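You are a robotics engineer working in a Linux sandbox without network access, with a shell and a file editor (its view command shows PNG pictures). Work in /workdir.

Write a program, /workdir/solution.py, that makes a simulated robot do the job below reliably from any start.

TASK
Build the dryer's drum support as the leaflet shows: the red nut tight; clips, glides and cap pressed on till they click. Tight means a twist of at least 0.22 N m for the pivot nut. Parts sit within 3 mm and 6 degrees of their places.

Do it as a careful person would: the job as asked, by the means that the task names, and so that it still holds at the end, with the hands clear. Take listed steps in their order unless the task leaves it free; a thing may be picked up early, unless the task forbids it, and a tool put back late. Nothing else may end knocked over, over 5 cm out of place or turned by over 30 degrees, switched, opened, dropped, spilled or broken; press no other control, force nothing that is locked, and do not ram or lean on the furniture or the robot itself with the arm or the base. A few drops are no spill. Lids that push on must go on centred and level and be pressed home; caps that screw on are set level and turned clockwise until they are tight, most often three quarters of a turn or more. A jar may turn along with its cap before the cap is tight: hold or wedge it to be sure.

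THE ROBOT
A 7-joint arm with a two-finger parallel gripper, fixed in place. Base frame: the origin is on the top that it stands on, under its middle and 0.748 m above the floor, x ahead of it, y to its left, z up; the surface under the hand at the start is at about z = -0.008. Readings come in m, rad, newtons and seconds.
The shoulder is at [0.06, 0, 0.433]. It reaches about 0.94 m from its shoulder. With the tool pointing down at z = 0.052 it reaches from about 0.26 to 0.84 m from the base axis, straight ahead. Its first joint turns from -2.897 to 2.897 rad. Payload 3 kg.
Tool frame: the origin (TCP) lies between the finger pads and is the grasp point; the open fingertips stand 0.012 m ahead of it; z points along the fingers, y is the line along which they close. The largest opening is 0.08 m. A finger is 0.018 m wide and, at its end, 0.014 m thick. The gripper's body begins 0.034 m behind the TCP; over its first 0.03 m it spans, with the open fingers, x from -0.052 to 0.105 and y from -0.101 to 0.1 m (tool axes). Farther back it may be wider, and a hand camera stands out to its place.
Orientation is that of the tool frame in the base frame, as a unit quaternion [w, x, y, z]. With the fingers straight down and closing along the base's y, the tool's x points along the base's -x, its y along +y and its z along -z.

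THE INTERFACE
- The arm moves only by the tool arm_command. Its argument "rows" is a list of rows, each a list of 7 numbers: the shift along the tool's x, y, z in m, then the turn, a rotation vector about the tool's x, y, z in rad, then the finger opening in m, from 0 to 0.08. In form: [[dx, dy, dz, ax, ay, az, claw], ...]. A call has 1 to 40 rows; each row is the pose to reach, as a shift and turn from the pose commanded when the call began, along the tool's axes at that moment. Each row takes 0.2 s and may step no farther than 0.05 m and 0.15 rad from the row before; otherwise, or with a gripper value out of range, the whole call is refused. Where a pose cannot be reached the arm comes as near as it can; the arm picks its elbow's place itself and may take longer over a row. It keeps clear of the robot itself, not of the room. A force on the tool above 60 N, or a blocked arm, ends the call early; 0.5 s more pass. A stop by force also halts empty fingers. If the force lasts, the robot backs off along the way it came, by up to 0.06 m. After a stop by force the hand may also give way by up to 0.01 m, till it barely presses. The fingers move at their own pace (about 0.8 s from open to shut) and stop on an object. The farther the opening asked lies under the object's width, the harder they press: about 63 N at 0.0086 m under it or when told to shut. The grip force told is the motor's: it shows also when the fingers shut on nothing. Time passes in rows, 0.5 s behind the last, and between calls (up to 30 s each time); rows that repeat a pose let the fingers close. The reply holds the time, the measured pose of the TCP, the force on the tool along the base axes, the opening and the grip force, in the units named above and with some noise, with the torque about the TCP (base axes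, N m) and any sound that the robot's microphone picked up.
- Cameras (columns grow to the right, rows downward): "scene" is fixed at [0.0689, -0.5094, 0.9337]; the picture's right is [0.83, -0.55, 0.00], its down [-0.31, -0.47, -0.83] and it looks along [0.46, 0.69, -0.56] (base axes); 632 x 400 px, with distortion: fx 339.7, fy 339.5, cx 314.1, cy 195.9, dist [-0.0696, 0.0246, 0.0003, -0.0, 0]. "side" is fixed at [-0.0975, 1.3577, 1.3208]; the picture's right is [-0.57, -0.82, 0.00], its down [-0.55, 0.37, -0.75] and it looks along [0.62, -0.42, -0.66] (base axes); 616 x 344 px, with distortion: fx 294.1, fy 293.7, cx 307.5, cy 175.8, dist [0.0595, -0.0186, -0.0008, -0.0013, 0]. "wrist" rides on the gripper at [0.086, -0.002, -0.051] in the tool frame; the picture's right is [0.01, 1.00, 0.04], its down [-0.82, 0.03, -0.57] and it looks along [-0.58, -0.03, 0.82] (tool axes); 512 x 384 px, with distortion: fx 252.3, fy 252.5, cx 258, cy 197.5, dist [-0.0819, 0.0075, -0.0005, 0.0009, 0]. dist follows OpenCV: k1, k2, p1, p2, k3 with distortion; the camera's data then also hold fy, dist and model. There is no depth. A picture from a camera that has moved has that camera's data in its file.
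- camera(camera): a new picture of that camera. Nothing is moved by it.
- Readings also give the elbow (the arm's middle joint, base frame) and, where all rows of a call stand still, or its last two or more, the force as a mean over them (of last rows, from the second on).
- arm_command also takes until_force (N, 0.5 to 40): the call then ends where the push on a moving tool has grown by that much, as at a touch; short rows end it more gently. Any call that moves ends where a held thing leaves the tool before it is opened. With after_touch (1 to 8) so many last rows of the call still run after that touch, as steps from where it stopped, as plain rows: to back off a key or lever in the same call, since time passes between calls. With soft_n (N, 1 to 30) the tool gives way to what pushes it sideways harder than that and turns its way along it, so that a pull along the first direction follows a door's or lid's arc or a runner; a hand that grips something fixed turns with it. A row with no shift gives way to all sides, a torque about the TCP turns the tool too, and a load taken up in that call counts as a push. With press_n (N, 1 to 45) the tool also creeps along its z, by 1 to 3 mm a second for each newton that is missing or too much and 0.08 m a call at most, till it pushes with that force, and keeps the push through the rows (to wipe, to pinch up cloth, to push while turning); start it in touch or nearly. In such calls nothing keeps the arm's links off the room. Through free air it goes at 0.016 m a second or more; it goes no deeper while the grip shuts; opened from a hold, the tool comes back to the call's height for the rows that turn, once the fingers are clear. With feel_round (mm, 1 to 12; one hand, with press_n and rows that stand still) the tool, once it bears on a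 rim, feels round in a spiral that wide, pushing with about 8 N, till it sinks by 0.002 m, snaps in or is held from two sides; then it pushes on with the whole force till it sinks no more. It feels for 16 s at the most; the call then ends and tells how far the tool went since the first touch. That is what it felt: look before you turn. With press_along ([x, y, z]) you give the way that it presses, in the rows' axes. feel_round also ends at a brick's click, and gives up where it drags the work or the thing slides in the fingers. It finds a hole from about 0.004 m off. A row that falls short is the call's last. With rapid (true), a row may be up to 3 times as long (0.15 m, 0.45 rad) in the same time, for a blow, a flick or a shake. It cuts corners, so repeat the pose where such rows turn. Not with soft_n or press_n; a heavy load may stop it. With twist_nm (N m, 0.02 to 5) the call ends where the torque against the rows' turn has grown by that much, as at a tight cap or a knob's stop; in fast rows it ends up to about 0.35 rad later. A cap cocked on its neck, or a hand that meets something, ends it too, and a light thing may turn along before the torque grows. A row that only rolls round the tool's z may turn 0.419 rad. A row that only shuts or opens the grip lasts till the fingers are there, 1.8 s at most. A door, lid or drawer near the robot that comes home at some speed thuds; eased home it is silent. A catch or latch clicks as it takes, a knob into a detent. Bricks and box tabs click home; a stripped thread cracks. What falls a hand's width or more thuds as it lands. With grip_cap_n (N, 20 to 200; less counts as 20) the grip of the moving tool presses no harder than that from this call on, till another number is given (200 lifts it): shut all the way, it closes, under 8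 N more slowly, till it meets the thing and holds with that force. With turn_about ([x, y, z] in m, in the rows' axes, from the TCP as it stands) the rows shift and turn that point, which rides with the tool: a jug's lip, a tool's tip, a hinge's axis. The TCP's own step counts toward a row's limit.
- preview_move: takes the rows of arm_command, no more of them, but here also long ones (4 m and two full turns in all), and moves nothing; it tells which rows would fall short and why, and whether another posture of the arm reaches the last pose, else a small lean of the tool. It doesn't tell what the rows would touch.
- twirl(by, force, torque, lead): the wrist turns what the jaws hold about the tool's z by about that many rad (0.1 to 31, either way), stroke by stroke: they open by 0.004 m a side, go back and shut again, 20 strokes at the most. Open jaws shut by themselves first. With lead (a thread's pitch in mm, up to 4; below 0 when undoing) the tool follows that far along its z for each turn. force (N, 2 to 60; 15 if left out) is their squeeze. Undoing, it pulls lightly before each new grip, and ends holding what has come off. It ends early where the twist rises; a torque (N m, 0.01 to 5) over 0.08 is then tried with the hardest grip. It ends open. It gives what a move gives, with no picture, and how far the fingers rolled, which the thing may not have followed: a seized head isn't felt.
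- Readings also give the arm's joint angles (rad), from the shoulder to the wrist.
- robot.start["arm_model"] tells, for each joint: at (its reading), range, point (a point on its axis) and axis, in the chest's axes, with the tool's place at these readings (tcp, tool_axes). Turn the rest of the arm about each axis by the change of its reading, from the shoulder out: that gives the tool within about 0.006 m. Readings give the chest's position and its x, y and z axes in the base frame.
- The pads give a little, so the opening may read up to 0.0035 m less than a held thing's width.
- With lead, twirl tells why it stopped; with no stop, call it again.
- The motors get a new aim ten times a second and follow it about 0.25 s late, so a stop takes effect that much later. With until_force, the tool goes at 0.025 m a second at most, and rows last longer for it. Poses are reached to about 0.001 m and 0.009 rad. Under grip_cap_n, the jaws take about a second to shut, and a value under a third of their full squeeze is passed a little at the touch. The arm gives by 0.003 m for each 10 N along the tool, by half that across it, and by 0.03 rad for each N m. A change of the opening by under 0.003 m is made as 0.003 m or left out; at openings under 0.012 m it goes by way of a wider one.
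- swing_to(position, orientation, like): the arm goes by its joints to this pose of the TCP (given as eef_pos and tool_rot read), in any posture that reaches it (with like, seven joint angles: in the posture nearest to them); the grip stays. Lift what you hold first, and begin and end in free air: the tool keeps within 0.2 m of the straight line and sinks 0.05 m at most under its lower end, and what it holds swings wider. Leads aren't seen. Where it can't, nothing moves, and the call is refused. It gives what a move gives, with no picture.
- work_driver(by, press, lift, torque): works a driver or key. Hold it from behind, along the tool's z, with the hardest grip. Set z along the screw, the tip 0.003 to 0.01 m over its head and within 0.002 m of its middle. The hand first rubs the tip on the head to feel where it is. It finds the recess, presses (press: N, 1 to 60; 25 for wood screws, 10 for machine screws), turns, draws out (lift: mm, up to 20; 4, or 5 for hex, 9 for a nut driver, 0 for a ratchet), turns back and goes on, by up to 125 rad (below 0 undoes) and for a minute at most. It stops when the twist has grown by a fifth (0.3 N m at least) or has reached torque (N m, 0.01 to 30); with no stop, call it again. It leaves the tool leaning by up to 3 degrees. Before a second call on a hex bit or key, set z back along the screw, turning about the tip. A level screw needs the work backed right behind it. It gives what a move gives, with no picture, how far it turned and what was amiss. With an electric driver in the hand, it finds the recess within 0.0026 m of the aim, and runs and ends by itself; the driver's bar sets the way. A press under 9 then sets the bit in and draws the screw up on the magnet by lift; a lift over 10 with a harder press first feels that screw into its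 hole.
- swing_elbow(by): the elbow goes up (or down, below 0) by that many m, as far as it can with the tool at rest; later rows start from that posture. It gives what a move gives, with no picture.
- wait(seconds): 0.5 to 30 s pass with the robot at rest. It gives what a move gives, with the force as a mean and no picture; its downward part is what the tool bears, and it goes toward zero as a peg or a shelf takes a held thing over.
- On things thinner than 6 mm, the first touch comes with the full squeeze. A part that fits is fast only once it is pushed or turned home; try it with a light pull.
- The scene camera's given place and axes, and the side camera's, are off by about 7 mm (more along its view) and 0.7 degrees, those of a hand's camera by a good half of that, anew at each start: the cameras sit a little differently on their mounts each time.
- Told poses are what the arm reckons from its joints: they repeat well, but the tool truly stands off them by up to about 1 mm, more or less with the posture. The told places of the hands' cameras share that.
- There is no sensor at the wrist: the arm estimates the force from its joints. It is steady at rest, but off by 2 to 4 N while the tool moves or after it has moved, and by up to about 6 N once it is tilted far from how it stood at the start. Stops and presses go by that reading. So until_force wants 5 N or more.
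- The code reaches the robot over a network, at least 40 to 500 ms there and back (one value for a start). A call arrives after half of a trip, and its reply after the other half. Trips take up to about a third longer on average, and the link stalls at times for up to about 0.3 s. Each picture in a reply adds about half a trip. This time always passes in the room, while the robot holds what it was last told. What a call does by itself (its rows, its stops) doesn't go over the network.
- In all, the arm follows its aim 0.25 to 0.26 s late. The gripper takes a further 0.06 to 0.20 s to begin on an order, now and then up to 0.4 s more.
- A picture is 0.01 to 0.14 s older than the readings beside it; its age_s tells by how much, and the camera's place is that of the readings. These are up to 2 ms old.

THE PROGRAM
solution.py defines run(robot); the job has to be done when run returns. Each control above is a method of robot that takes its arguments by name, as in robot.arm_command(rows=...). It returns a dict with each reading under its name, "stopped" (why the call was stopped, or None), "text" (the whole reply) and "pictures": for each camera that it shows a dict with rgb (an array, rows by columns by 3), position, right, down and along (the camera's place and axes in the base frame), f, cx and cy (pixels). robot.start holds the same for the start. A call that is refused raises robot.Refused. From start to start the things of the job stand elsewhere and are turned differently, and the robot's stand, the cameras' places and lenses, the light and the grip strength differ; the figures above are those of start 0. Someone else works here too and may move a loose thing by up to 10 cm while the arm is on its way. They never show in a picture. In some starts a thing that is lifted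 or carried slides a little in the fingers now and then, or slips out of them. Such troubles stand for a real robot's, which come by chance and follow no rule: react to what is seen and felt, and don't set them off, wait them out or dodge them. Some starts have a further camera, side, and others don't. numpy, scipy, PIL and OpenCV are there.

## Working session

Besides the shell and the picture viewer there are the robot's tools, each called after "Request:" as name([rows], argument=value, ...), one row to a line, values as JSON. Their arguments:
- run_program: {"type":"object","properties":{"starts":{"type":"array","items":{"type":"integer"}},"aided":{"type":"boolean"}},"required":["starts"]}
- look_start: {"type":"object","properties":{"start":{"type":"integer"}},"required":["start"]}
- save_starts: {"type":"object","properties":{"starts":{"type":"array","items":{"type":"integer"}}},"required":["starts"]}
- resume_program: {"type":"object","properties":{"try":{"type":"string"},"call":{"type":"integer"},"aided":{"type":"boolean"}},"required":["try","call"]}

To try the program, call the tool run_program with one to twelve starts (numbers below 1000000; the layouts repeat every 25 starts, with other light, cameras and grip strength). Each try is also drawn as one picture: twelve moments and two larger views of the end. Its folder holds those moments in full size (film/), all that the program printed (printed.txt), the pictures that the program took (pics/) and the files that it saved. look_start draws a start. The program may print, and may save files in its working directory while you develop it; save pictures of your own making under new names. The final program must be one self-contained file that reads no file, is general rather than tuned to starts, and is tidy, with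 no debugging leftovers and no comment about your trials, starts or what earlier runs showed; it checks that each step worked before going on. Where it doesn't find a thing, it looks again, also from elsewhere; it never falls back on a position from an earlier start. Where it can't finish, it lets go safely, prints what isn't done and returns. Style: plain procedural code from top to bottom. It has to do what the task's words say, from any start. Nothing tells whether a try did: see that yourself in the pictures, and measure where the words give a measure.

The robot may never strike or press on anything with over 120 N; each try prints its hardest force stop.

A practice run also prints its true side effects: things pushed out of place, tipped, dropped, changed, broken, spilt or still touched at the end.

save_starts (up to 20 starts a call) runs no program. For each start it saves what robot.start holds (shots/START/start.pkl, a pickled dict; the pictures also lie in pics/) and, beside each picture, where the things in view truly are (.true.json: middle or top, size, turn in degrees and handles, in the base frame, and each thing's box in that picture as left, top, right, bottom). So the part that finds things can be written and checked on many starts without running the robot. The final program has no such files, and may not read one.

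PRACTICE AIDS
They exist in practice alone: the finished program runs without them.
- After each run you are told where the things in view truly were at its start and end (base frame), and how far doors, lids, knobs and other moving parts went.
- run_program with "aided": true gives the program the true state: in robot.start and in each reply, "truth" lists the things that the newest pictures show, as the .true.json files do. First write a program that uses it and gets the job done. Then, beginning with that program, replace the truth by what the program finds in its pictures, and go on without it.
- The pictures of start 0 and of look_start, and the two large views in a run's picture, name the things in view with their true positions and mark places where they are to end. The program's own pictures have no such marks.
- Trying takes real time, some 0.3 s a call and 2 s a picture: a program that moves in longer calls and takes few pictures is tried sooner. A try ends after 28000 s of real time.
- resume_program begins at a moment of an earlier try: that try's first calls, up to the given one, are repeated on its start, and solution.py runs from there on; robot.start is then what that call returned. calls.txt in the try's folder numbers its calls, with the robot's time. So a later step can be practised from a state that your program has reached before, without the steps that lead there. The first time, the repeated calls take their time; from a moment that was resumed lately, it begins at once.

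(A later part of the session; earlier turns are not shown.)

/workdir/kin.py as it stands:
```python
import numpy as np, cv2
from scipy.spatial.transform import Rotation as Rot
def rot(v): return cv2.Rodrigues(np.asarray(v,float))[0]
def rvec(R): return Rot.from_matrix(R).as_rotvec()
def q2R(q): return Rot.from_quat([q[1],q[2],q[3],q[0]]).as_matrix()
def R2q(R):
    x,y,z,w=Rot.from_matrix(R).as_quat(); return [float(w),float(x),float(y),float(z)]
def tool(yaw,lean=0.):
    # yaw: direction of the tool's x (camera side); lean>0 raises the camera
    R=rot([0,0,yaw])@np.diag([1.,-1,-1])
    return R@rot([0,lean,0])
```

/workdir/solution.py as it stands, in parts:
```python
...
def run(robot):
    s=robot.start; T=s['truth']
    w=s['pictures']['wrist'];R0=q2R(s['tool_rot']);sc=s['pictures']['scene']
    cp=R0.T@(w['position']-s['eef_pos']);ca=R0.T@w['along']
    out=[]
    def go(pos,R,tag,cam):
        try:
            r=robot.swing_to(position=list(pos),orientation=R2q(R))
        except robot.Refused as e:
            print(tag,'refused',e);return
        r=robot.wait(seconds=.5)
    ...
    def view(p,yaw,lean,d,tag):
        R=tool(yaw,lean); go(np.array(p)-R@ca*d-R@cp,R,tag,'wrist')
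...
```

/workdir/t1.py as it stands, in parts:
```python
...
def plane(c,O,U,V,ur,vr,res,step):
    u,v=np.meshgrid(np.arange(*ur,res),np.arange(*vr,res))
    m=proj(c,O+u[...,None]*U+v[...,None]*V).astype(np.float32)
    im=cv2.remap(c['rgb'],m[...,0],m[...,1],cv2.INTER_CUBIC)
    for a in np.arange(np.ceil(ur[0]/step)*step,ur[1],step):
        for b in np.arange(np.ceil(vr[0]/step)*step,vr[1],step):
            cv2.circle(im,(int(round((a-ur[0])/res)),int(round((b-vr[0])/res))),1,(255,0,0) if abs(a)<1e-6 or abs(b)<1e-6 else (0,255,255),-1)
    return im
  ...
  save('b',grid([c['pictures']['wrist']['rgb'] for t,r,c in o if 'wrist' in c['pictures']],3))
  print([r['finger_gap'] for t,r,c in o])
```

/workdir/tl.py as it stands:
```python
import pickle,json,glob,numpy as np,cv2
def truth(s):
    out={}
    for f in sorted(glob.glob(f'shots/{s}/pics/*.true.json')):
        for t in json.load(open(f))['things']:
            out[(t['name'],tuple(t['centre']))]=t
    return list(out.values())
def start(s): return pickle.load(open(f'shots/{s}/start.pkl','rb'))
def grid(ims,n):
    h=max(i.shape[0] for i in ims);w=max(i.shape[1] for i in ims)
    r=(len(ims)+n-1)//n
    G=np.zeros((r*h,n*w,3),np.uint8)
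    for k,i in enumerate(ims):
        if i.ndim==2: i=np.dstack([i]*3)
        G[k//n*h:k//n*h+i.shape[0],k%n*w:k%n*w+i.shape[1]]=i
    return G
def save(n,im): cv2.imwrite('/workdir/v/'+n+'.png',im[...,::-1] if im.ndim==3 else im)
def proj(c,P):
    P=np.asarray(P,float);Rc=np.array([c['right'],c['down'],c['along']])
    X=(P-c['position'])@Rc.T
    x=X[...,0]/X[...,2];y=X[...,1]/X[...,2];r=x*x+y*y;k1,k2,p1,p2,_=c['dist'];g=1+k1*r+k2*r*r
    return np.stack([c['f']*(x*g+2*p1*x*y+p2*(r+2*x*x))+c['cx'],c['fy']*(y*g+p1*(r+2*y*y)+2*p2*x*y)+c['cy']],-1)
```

View /workdir/v/a.png

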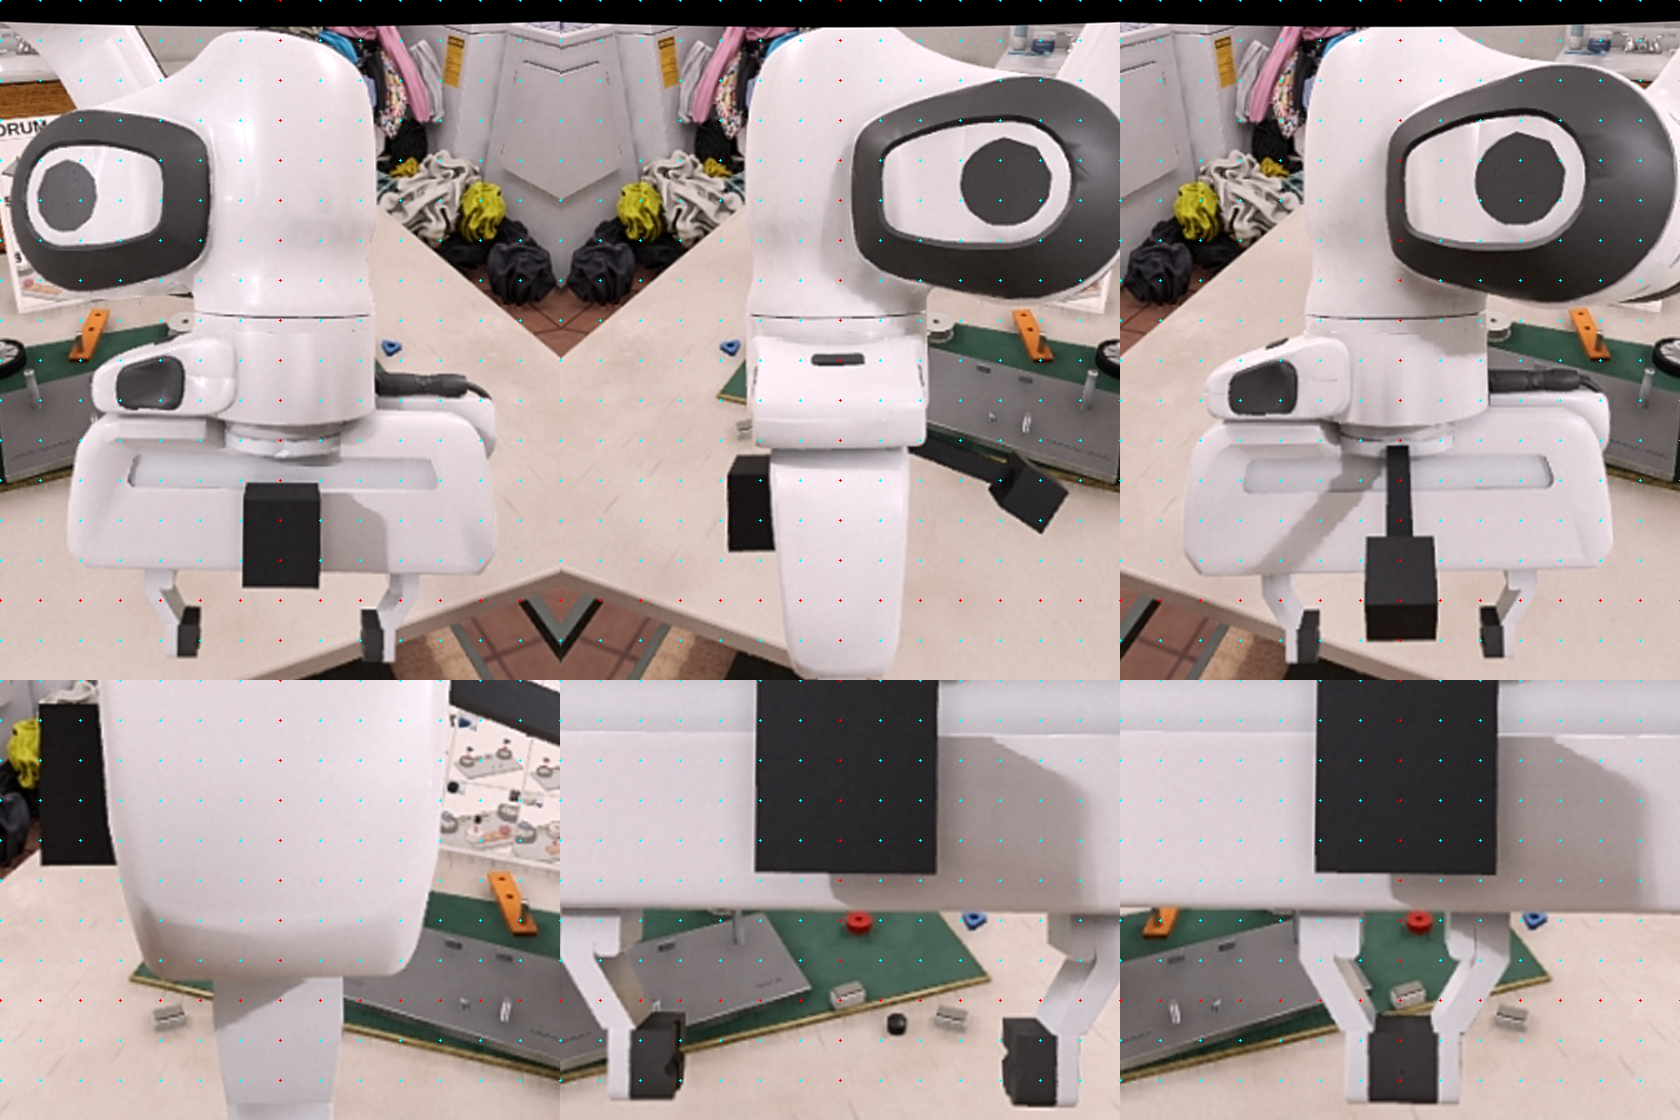

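View /workdir/v/b.png

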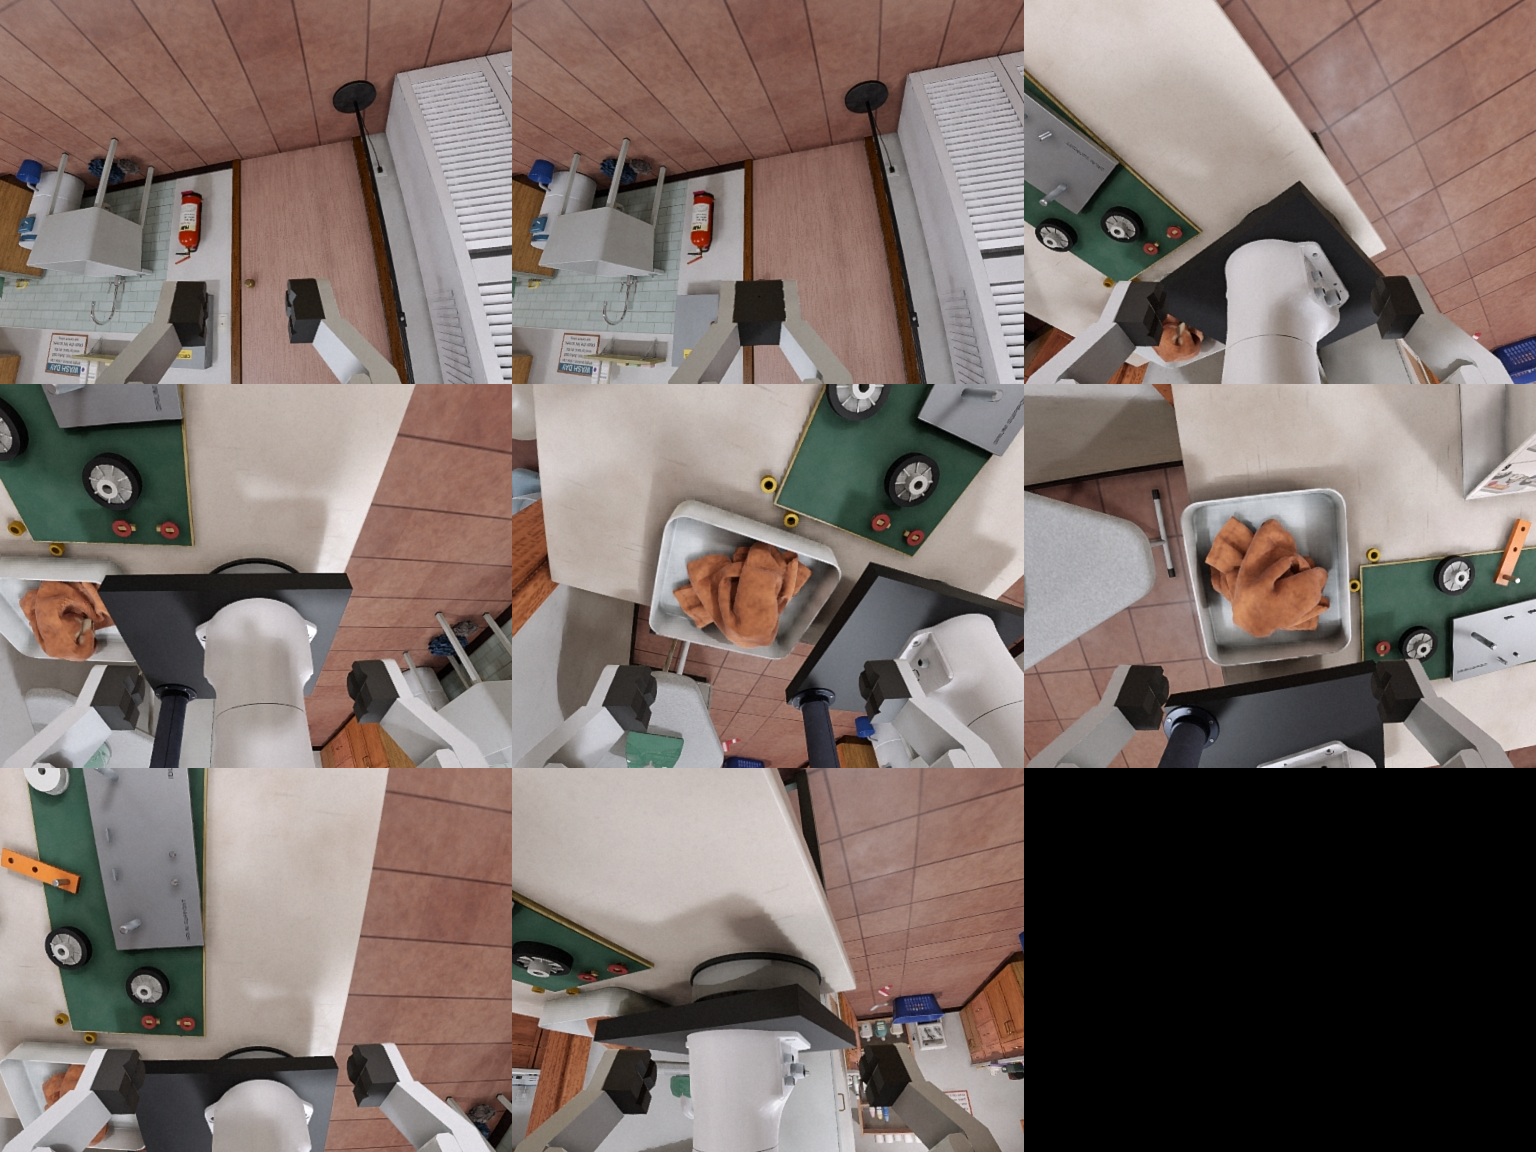

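```bash
cd /workdir && cat > t2.py <<'E'
from t1 import *
W=[c['pictures']['wrist'] for t,r,c in o if 'wrist' in c['pictures']]
from scipy.optimize import least_squares
def tri(obs):
    s=least_squares(lambda P:np.concatenate([proj(W[k],P)-[u%512,v%384] for k,u,v in obs]),[.15,0,.1]);return s.x.round(3),np.abs(s.fun).max().round(1)
print('front right top',tri([(2,1302,192),(3,352,588),(6,337,1069),(7,800,1008)]))
print('front right bottom',tri([(2,1299,181),(3,347,572),(6,335,1056),(7,799,984)]))
print('front left top',tri([(3,100,589),(4,876,572),(7,593,1041)]))
print('rear left top',tri([(4,792,711),(5,1163,702)]))
print('basket',tri([(4,680,502),(5,1342,491)]),tri([(4,653,629),(5,1185,505)]),tri([(4,786,657),(5,1211,660)]),tri([(4,839,566),(5,1347,651)]))
X,Y,Z=np.eye(3)
save('a',grid([plane(W[k],Z*.075,X,-Y,(-.16,.24),(-.56,-.16),.0008,.05) for k in (4,5)]+[cv2.resize(W[6]['rgb'][265:365,60:160],None,fx=5,fy=5,interpolation=cv2.INTER_CUBIC).__pow__(.5).__mul__(24).clip(0,255).astype(np.uint8)],3))
E
python3 t2.py
```

```text
front right top (array([ 0.142, -0.129,  0.098]), np.float64(2.7))
front right bottom (array([ 0.147, -0.131,  0.072]), np.float64(2.1))
front left top (array([0.148, 0.217, 0.102]), np.float64(2.6))
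rear left top (array([-0.192,  0.22 ,  0.116]), np.float64(6.4))
basket (array([0.134, 0.486, 0.027]), np.float64(0.7)) (array([-0.099,  0.503,  0.054]), np.float64(1.7)) (array([-0.126,  0.242,  0.04 ]), np.float64(2.4)) (array([0.11 , 0.232, 0.045]), np.float64(5.0))
```

View /workdir/v/a.png

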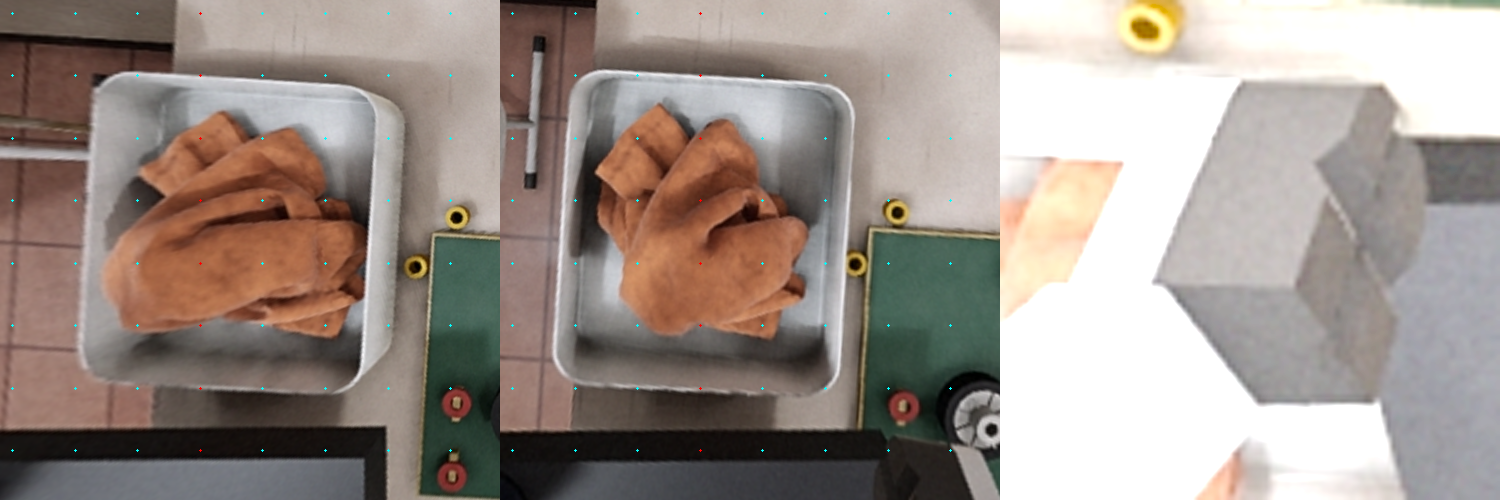

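```bash
cd /workdir
mkdir -p src dev && cat > build.py <<'E'
import sys,glob
parts=[open(f).read().strip('\n') for f in sorted(glob.glob('/workdir/src/*.py'))]
text='\n\n\n'.join(parts)+'\n'
open('/workdir/lib.py','w').write(text)
for f in sys.argv[1:]: text+='\n\n'+open(f).read()
open('/workdir/solution.py','w').write(text)
E
cat > src/00_head.py <<'E'
"""Builds the dryer's drum support.

The wrist camera surveys the table and fits edge models of the board, the
bracket, the leaflet, the basket and the loose parts. The parts are then put on
in the leaflet's order; each is looked at closely before it is taken, in the
fingers, and in its place. Lengths are in m, angles in rad, poses are 4 x 4.
"""
from itertools import product
from types import SimpleNamespace as Record

import cv2
import numpy as np
from scipy.spatial import ConvexHull
from scipy.spatial.transform import Rotation

MM = 0.001
X, Y, Z = np.eye(3)
inv = np.linalg.inv
norm = np.linalg.norm


class Setback(Exception):
    """A step did not work; the text says what was seen or felt."""


# ---------------------------------------------------------------- geometry

def turned(vector):
    """The pose that turns by a rotation vector."""
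    pose = np.eye(4)
    pose[:3, :3] = cv2.Rodrigues(np.asarray(vector, float))[0]
    return pose


def shifted(vector):
    pose = np.eye(4)
    pose[:3, 3] = vector
    return pose


def placed(pose, position):
    """The same orientation at another position."""
    pose = pose.copy()
    pose[:3, 3] = position
    return pose


def carry(pose, points):
    """Points of a frame, as seen from outside it."""
    return np.asarray(points, float) @ pose[:3, :3].T + pose[:3, 3]


def turn_of(pose):
    return Rotation.from_matrix(pose[..., :3, :3]).as_rotvec()


def unit(vectors):
    return vectors / np.maximum(norm(vectors, axis=-1, keepdims=True), 1e-12)


def angle_between(a, b):
    return float(np.arccos(np.clip(unit(a) @ unit(b), -1, 1)))


def heading(vector):
    return float(np.arctan2(vector[1], vector[0]))


def pointing_down(yaw, lean=0.0):
    """A tool orientation with the camera's side toward yaw; a lean over 0 raises the camera."""
    return turned(Z * yaw) @ turned(X * np.pi) @ turned(Y * lean)


def box_points(low, high, spacing):
    """Points on the faces of a box."""
    axes = [np.linspace(a, b, int(np.ceil((b - a) / spacing)) + 1) for a, b in zip(low, high)]
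    points = np.array(list(product(*axes)))
    return points[(np.isclose(points, low) | np.isclose(points, high)).any(axis=1)]


def block(pose, low, high, rounding=0.0):
    """An obstacle: a box in a frame, with its upright edges rounded."""
    low, high = np.asarray(low, float), np.asarray(high, float)
    return Record(pose=pose @ shifted((low + high) / 2), half=(high - low) / 2, rounding=rounding)


def distance_to(obstacle, points):
    local = np.abs((points - obstacle.pose[:3, 3]) @ obstacle.pose[:3, :3]) - obstacle.half
    x, y, z = local[..., 0] + obstacle.rounding, local[..., 1] + obstacle.rounding, local[..., 2]
    side = np.hypot(np.maximum(x, 0), np.maximum(y, 0)) + np.minimum(np.maximum(x, y), 0) - obstacle.rounding
    return np.hypot(np.maximum(side, 0), np.maximum(z, 0)) + np.minimum(np.maximum(side, z), 0)


def clearance(obstacles, points, radii=0.0, enough=0.04):
    """For each set of points (or balls) the least distance to an obstacle, up to `enough`."""
    least = np.full(len(points), enough)
    middles = points.mean(axis=1)
    spans = (norm(points - middles[:, None], axis=2) + radii).max(axis=1)
    for obstacle in obstacles:
        near = distance_to(obstacle, middles) - spans < least
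        if near.any():
            least[near] = np.minimum(least[near], (distance_to(obstacle, points[near]) - radii).min(axis=1))
    return least
E
cat > src/10_arm.py <<'E'
# ---------------------------------------------------------------- the arm

OPEN = 0.08
ROBOT_BLOCKS = [
    block(np.eye(4), (-0.21, -0.133, 0.068), (0.149, 0.222, 0.102)),          # mounting plate
    block(np.eye(4), (-0.125, -0.125, -0.03), (0.125, 0.125, 0.07), 0.125),   # stand
    block(np.eye(4), (-0.10, -0.08, 0.10), (0.135, 0.08, 0.50), 0.07),        # column
    block(np.eye(4), (-0.20, 0.12, 0.10), (-0.10, 0.22, 1.50), 0.05)]         # pole


def read_arm(start):
    model, chest = start["arm_model"], np.array(start["chest position"])
    tool = shifted(chest + model["tcp"])
    tool[:3, :3] = Rotation.from_matrix(np.array(model["tool_axes"]).T).as_matrix()
    low, high = np.array(model["range"]).T
    return Record(at=np.array(model["at"]), points=chest + model["point"], axes=unit(np.array(model["axis"])),
                  tool=tool, low=low + 0.02, high=high - 0.02, shoulder=chest + model["point"][0])


def forward(arm, joints):
    """Tool poses, joint points and joint axes for rows of joint angles."""
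    frame = np.tile(np.eye(4), (len(joints), 1, 1))
    points, axes = [], []
    for angle, point, axis in zip((joints - arm.at).T, arm.points, arm.axes):
        points.append(frame[:, :3, :3] @ point + frame[:, :3, 3])
        axes.append(frame[:, :3, :3] @ axis)
        step = np.tile(np.eye(4), (len(joints), 1, 1))
        step[:, :3, :3] = Rotation.from_rotvec(angle[:, None] * axis).as_matrix()
        step[:, :3, 3] = point - step[:, :3, :3] @ point
        frame = frame @ step
    return frame @ arm.tool, np.stack(points, axis=1), np.stack(axes, axis=1)


def solve_joints(arm, poses, seeds, rounds=40):
    """Joint angles near the seeds for the tool poses, and which of them reach."""
    joints = np.clip(seeds, arm.low, arm.high)
    todo = np.arange(len(joints))
    for _ in range(rounds):
        tools, points, axes = forward(arm, joints[todo])
        error = np.hstack([poses[todo, :3, 3] - tools[:, :3, 3],
                           0.3 * turn_of(poses[todo, :3, :3] @ tools[:, :3, :3].transpose(0, 2, 1))])
        columns = np.concatenate([np.cross(axes, tools[:, None, :3, 3] - points), 0.3 * axes], axis=2)
        off = norm(error, axis=1) > 0.2 * MM
        todo, error, columns = todo[off], error[off], columns[off]
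        if not len(todo):
            break
        damping = (1e-5 + 0.03 * norm(error, axis=1))[:, None, None] * np.eye(6)
        for _ in range(2):
            step = (columns @ np.linalg.solve(columns.transpose(0, 2, 1) @ columns + damping, error[..., None]))[..., 0]
            columns[(joints[todo] <= arm.low) & (step < 0) | (joints[todo] >= arm.high) & (step > 0)] = 0
        step /= np.maximum(1, np.abs(step).max(axis=1, keepdims=True) / 0.4)
        joints[todo] = np.clip(joints[todo] + step, arm.low, arm.high)
    return joints, ~np.isin(np.arange(len(joints)), todo)


def postures(arm, poses):
    """Postures that reach the poses, with the forearm rolled in several ways: (index of the pose, joints)."""
    seeds = []
    for pose, roll in product(poses, (0.0, 1.2, -1.2, 2.4, -2.4)):
        out = pose[:3, 3] - 0.2 * pose[:3, 2] - arm.shoulder
        far = np.clip((norm(out[:2]) - 0.3) / 0.45, 0, 1)
        middle = (arm.low[6] + arm.high[6]) / 2
        last = (heading(out) - heading(pose[:3, 1]) + np.pi / 2 - roll - middle + np.pi) % (2 * np.pi) - np.pi + middle
        seeds.append([heading(out), 0.2 + 0.7 * far, 0, 2.7 - 1.2 * far, roll, 0.4 * np.cos(roll), last])
    index = np.repeat(np.arange(len(poses)), len(seeds) // len(poses))
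    joints, reached = solve_joints(arm, poses[index], np.array(seeds))
    return index[reached], joints[reached]


def strain(arm, joints):
    """How awkward postures are: near a joint's end, stretched out or twisted."""
    room = np.minimum(joints - arm.low, arm.high - joints)
    return ((np.maximum(0, 1 - room / 0.2) ** 2).sum(axis=1) + 2 * np.maximum(0, 0.95 - joints[:, 3])
            + 0.1 * np.abs(joints[:, 4]) + 0.2 * np.abs(joints[:, 2]))


def hand_points(mount):
    """Points on the gripper's body, the box on its back and the camera."""
    body = box_points((-0.032, -0.103, -0.105), (0.032, 0.103, -0.034), 0.013)
    body[:, 0] *= np.interp(body[:, 2], (-0.09, -0.034), (1, 0.66))
    back = box_points((-0.053, -0.017, -0.085), (-0.025, 0.017, -0.036), 0.012)
    camera = carry(mount, box_points((-0.016, -0.016, -0.031), (0.016, 0.016, 0.001), 0.011))
    stalk = np.linspace((0.03, 0, -0.08), mount[:3, 3], 7)
    return np.vstack([body, back, camera, stalk])


FINGER_POINTS = np.vstack([box_points((-0.009, 0, -0.006), (0.009, 0.014, 0.012), 0.005),
                           box_points((-0.010, 0.012, -0.034), (0.010, 0.026, -0.02), 0.01)])


def finger_points(gap):
    finger = FINGER_POINTS + Y * gap / 2
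    return np.vstack([finger, finger * (1, -1, 1)])


def swept(poses, points):
    return points @ poses[:, :3, :3].transpose(0, 2, 1) + poses[:, None, :3, 3]


def link_clearance(job, obstacles, joints):
    """Clearance of the forearm and wrist, taken as balls."""
    tools, points, axes = forward(job.arm, joints)
    wrist, forearm, across = points[:, 4], axes[:, 4], axes[:, 5]
    balls = [(wrist - back * forearm + out * across, radius) for back, out, radius in (
        (0, 0, 0.06), (0, 0.075, 0.058), (0.09, 0.07, 0.045), (0.18, 0.02, 0.07), (0.28, 0, 0.07), (0.38, 0, 0.09))]
    balls += [(tools[:, :3, 3] - back * tools[:, :3, 2], 0.055) for back in (0.13, 0.19, 0.25)]
    return clearance(obstacles, np.stack([ball[0] for ball in balls], axis=1), np.array([ball[1] for ball in balls]))


def tool_clearance(job, obstacles, tools):
    """Clearance of the hand with its fingers as they stand and with what it holds."""
    tips = finger_points(job.gap)
    if job.held:
        tips = np.vstack([tips, carry(job.in_hand, job.held.shape.points[::5] * job.held.size)])
    return np.minimum(clearance(obstacles, swept(tools, job.hand)), clearance(obstacles, swept(tools, tips)))


def arm_clearance(job, obstacles, joints):
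    return np.minimum(tool_clearance(job, obstacles, forward(job.arm, joints)[0]),
                      link_clearance(job, obstacles, joints))


def obstacles_of(job, without=()):
    """The table, the robot's own stand and all that has been found, but for what is in the hand."""
    obstacles = ROBOT_BLOCKS + [block(np.eye(4), (-2, -2, -1), (2, 2, job.table))]
    for thing in job.things:
        if thing is not job.held and not any(thing is other for other in without):
            obstacles += [block(thing.pose @ frame, low * thing.size, high * thing.size, rounding * thing.size[0])
                          for frame, low, high, rounding in thing.shape.blocks]
    return obstacles


def note(job, reply):
    """Keeps the readings of a reply."""
    w, x, y, z = reply["tool_rot"]
    job.tool = shifted(reply["eef_pos"])
    job.tool[:3, :3] = Rotation.from_quat([x, y, z, w]).as_matrix()
    job.joints = np.array(reply["joint angles"])
    job.gap = reply["finger_gap"]
    job.force = np.array(reply["wrist_force"])
    return reply


def move(job, *goals, step=0.02, grip=None, rest=0, **options):
    """Takes the tool along straight lines through the goals, by `step` a row, then rests for some rows."""
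    if grip is not None:
        job.grip = float(np.clip(grip, 0, OPEN))
    rows, last = [], np.zeros(6)
    for goal in goals:
        change = inv(job.tool) @ goal
        row = np.concatenate([change[:3, 3], turn_of(change)])
        count = int(max(norm((row - last)[:3]) / step, norm((row - last)[3:]) / 0.1)) + 1
        rows += list(np.linspace(last, row, count + 1)[1:])
        last = row
    rows = [row.tolist() + [job.grip] for row in rows + [last] * rest]
    return note(job, job.robot.arm_command(rows=rows, **options))


def way_is_free(job, obstacles, way):
    """Whether swings through these postures keep clear; close to its ends a way may be as tight as they are."""
    legs = [np.linspace(a, b, int(np.abs(b - a).max() / 0.03) + 6) for a, b in zip(way, way[1:])]
    tracks = [forward(job.arm, leg)[0][:, :3, 3] for leg in legs]
    for track in tracks:
        if (track[:, 2].min() < min(track[0, 2], track[-1, 2]) - 0.035
                or norm(track - np.linspace(track[0], track[-1], len(track)), axis=1).max() > 0.16):
            return False
    free = arm_clearance(job, obstacles, np.vstack(legs))
    gone = np.concatenate([[0], np.cumsum(norm(np.diff(np.vstack(tracks), axis=0), axis=1))])
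    wanted = np.minimum(min(free[0] - MM, 0.008) + 0.12 * gone, min(free[-1] - MM, 0.008) + 0.12 * (gone[-1] - gone))
    return bool((free >= np.minimum(wanted, 0.018)).all())


def raised(job, joints, height):
    """A like posture with the tool higher and nearer to the middle of the arm's reach."""
    tool = forward(job.arm, joints[None])[0][0]
    out = (tool[:3, 3] - job.arm.shoulder) * (1, 1, 0)
    shift = Z * height + unit(out) * np.clip(np.clip(norm(out), 0.35, 0.7) - norm(out), -height, height) / 2
    return solve_joints(job.arm, (shifted(shift) @ tool)[None], joints[None])[0][0]


def ways(job, goal):
    """Ways to a posture, the plain ones first."""
    start = job.joints
    yield [start, goal]
    for height in (0.05, 0.1, 0.18, 0.3):
        for share in (0.5, 0.0, 1.0):
            yield [start, raised(job, start + share * (goal - start), height), goal]
        first, last = raised(job, start, height), raised(job, goal, height)
        yield [start, first, last, goal]
        yield [start, first, raised(job, (first + last) / 2, height), last, goal]


def swing(job, joints, tool):
    """Swings to a posture on a free way; tells whether it got there."""
    obstacles = obstacles_of(job)
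    way = next((way for way in ways(job, joints) if way_is_free(job, obstacles, way)), None)
    if way is None:
        return False
    poses = list(forward(job.arm, np.array(way))[0][1:-1]) + [tool]
    for like, pose in zip(way[1:], poses):
        x, y, z, w = Rotation.from_matrix(pose[:3, :3]).as_quat().tolist()
        try:
            reply = job.robot.swing_to(position=pose[:3, 3].tolist(), orientation=[w, x, y, z], like=like.tolist())
        except job.robot.Refused:
            return False
        if note(job, reply)["stopped"]:
            raise Setback(f"a swing was stopped: {reply['stopped']}")
    return True


def go_to_best(job, tools, costs, margin=0.015):
    """Swings to the best of these tool poses that is free and in reach; tells whether there was one."""
    tools, costs, obstacles = np.array(tools), np.array(costs), obstacles_of(job)
    free = tool_clearance(job, obstacles, tools) > margin
    if not free.any():
        return False
    tools, costs = tools[free], costs[free]
    index, joints = postures(job.arm, tools)
    if not len(index):
        return False
    costs = costs[index] + strain(job.arm, joints) + 0.1 * np.abs(joints - job.joints).max(axis=1)
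    free = link_clearance(job, obstacles, joints) > margin
    order = [k for k in np.argsort(costs) if free[k]]
    return any(swing(job, joints[k], tools[index[k]]) for k in order[:24:3])
E
cat > src/20_camera.py <<'E'
# ---------------------------------------------------------------- pictures

def told_pose(picture):
    pose = shifted(picture["position"])
    axes = np.column_stack([picture["right"], picture["down"], picture["along"]])
    pose[:3, :3] = Rotation.from_matrix(axes).as_matrix()
    return pose


def make_view(job, picture, on_wrist):
    """A picture with its lens and, for the wrist camera, the tool's pose and the opening."""
    lens = np.array([[picture["f"], 0, picture["cx"]], [0, picture.get("fy", picture["f"]), picture["cy"]], [0, 0, 1]])
    told = told_pose(picture)
    return Record(rgb=np.asarray(picture["rgb"]), lens=lens, dist=np.array(picture.get("dist", np.zeros(5)), float),
                  told=told, tool=told @ inv(job.told_mount) if on_wrist else None, gap=job.gap, maps={})


def camera_pose(job, view):
    return view.told if view.tool is None else view.tool @ job.mount


def take_view(job):
    return make_view(job, job.robot.camera(camera="wrist")["pictures"]["wrist"], True)


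def to_pixels(view, points):
    """Pixels of points given in the camera's frame; those far outside its field stay outside."""
    depth = np.maximum(points[..., 2], 1e-4)
    x, y = np.clip(points[..., 0] / depth, -9, 9), np.clip(points[..., 1] / depth, -9, 9)
    k1, k2, p1, p2, k3 = view.dist
    r = np.minimum(x * x + y * y, 3.0)
    gain = 1 + r * (k1 + r * (k2 + r * k3))
    bent = np.stack([x * gain + 2 * p1 * x * y + p2 * (r + 2 * x * x),
                     y * gain + 2 * p2 * x * y + p1 * (r + 2 * y * y)], axis=-1)
    return bent * view.lens.diagonal()[:2] + view.lens[:2, 2]


def project(job, view, points):
    return to_pixels(view, carry(inv(camera_pose(job, view)), points))


def inside(view, pixels, border=3):
    return ((pixels >= border) & (pixels <= np.array(view.rgb.shape[1::-1]) - 1 - border)).all(axis=-1)


def sample(image, pixels):
    """The image's values at a table of pixels."""
    return cv2.remap(image, pixels.astype(np.float32), None, cv2.INTER_LINEAR, borderMode=cv2.BORDER_REPLICATE)


def open_field(job, view):
    """1 where the picture is not covered by the fingers, else 0."""
    if "field" not in view.maps:
        field = np.ones(view.rgb.shape[:2], np.uint8)
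        if view.tool is not None:
            for finger in np.split(finger_points(view.gap), 2):
                for piece in (finger[finger[:, 2] > -0.007], finger[finger[:, 2] < -0.005]):
                    pixels = to_pixels(view, carry(inv(job.mount), piece))
                    cv2.fillConvexPoly(field, cv2.convexHull(np.rint(pixels).astype(np.int32)), 0)
        view.maps["field"] = cv2.erode(field, np.ones((3, 3), np.uint8))
    return view.maps["field"]


def plan_view(job, view, image, points):
    """The image's values at a grid of points in the room, and which of them it shows."""
    pixels = project(job, view, points)
    return sample(image, pixels), inside(view, pixels) & (sample(open_field(job, view), pixels) > 0)


def flat_grid(frame, half_x, half_y, spacing):
    x, y = np.meshgrid(np.arange(-half_x, half_x, spacing), np.arange(-half_y, half_y, spacing))
    return carry(frame, np.stack([x, y, 0 * x], axis=-1))


def look_at(job, point, distance, slant=0.0, side=None, firmly=1.0):
    """A picture of a point from about this distance, this slant from the vertical and this side, or None."""
    upright = np.arcsin(-job.mount[0, 2])
    tools, costs = [], []
    for yaw, more, farther in product(np.arange(-8, 8) * np.pi / 8, (0, -0.25, 0.25, 0.5), (1, 1.35)):
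        tool = pointing_down(yaw + (side or 0.0), upright - slant - more)
        tools.append(placed(tool, point - carry(tool @ job.mount, Z * distance * farther)))
        costs.append(2 * abs(more) + 2 * (farther - 1) + (0 if side is None else firmly * abs(yaw)))
    return take_view(job) if go_to_best(job, tools, costs) else None


def new_job(robot):
    arm = read_arm(robot.start)
    mount = inv(arm.tool) @ told_pose(robot.start["pictures"]["wrist"])
    job = Record(robot=robot, arm=arm, told_mount=mount, mount=mount, hand=hand_points(mount), grip=OPEN,
                 table=0.0, things=[], held=None, in_hand=None, white=np.ones(3), scale=1.0)
    note(job, robot.start)
    return job
E
cat > dev/survey0.py <<'E'
import pickle,time
def rough_board(job,views):
    G=flat_grid(shifted((0.3,0,0.003)),0.8,1.1,0.005);n=np.zeros(G.shape[:2]);
    for v in views:
        c,ok=plan_view(job,v,cv2.GaussianBlur(v.rgb,(0,0),1).astype(np.float32)+8,G)
        c=c/np.percentile(v.rgb.reshape(-1,3),85,axis=0)
        n+=ok&(c[...,1]>1.25*c[...,0])&(c[...,1]>1.02*c[...,2])
    m=cv2.morphologyEx((n>0).astype(np.uint8),cv2.MORPH_OPEN,np.ones((3,3)))
    k,lab,st,_=cv2.connectedComponentsWithStats(m)
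    big=[i for i in range(1,k) if st[i,4]>.15*st[1:,4].max()]
    P=G[np.isin(lab,big)][:,:2].astype(np.float32)
    (x,y),(a,b),t=cv2.minAreaRect(P);t=np.radians(t)
    if a<b:a,b,t=b,a,t+np.pi/2
    print('board',x,y,a,b,t)
    return shifted((x,y,0))@turned(Z*t)
def run(robot):
    t0=time.time()
    job=new_job(robot);log=[];truth={}
    cam=robot.camera
    def add(T):
        for t in T: truth[t['name'],tuple(np.round(t['centre'],2))]=t
    add(robot.start['truth'])
    def tv(job):
        r=cam(camera='wrist');add(r['truth']);return make_view(job,r['pictures']['wrist'],True)
    globals()['take_view']=tv
    V=[make_view(job,p,k=='wrist') for k,p in robot.start['pictures'].items()]
    move(job,shifted(Z*(0.42-job.tool[2,3]))@job.tool,step=.04)
    B=rough_board(job,V)
    def L(tag,*a,**k):
        v=look_at(job,*a,**k)
        if v is None: print('no view',tag)
        else: v.tag=tag;v.joints=job.joints;log.append(v)
    L('high',B[:3,3],.6,0,heading(B[:3,3])+np.pi,.3)
    B=rough_board(job,V+log)
    if B[:2,0]@B[:2,3]<0: B=B@turned(Z*np.pi)
    for s in (1,-1):
        L('side',carry(B,(0,.25*s,.08)),.5,.7,heading(-s*B[:3,1]))
    for x in (.3,.1,-.1,-.3):
        L('mid',carry(B,(x,0,0)),.34,0,heading(-B[:3,0]),.1)
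    b=np.array([t for t in truth.values() if 'bracket' in t['name']][0]['centre'])
    for a in (-1.5,0,1.5):
        L('br',b,.29,.45,heading(b)+np.pi+a)
    for v in log: v.maps={}
    st={k:v for k,v in robot.start.items()}
    pickle.dump((st,log,list(truth.values())),open('survey.pkl','wb'))
    print('real',time.time()-t0,time.process_time())
E
python3 build.py dev/survey0.py && python3 -c "
from lib import *
from tl import *
import time
r=Record(start=start(3));job=new_job(r)
print(job.mount.round(4));print((inv(job.tool)@job.arm.tool).round(4),len(job.hand),len(FINGER_POINTS))
o=pickle.load(open('runs/003_start0/ex0.pkl','rb'))
Q=np.array([x[1]['joint angles'] for x in o]);print(np.abs(forward(job.arm,Q)[0][:,:3,3]-[x[1]['eef_pos'] for x in o]).max())
for rr in (.14,.2,.3,.5,.77,.8,.83,.84):
  T=np.array([placed(pointing_down(y,l),(0.06+rr,0,.012)) for y in np.arange(24)*np.pi/12 for l in (-.3,0,.3,.5,.7)])
  t=time.time();i,q=postures(job.arm,T);print(rr,len(set(i)),len(i),time.time()-t, (arm_clearance(job,ROBOT_BLOCKS,q)>.005).sum() if len(q) else 0)
ims=[]
for s in (3,4,14,20):
  d=start(s)['pictures'];u=proj(d['side'],d['scene']['position']).astype(int);im=d['side']['rgb'].copy();cv2.circle(im,tuple(map(int,u)),18,(255,0,0));ims.append(im)
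save('a',grid(ims,2))
"
```

```text
[[-0.1026 -0.8079 -0.5803  0.0905]
 [ 0.9944 -0.0982 -0.0391 -0.0051]
 [-0.0254 -0.5811  0.8135 -0.0451]
 [ 0.      0.      0.      1.    ]]
[[ 1.0e+00  1.5e-03 -2.0e-04  2.0e-04]
 [-1.5e-03  1.0e+00  1.0e-04  1.0e-04]
 [ 2.0e-04 -1.0e-04  1.0e+00 -3.0e-04]
 [ 0.0e+00  0.0e+00  0.0e+00  1.0e+00]] 557 108
0.0013237277303161377
0.14 114 448 0.07386565208435059 11
0.2 115 459 0.07043743133544922 287
0.3 118 487 0.07348823547363281 483
0.5 119 450 0.07429075241088867 450
0.77 71 191 0.11949753761291504 191
0.8 32 87 0.1429276466369629 87
0.83 9 26 0.1510465145111084 26
0.84 3 9 0.14615416526794434 9
```

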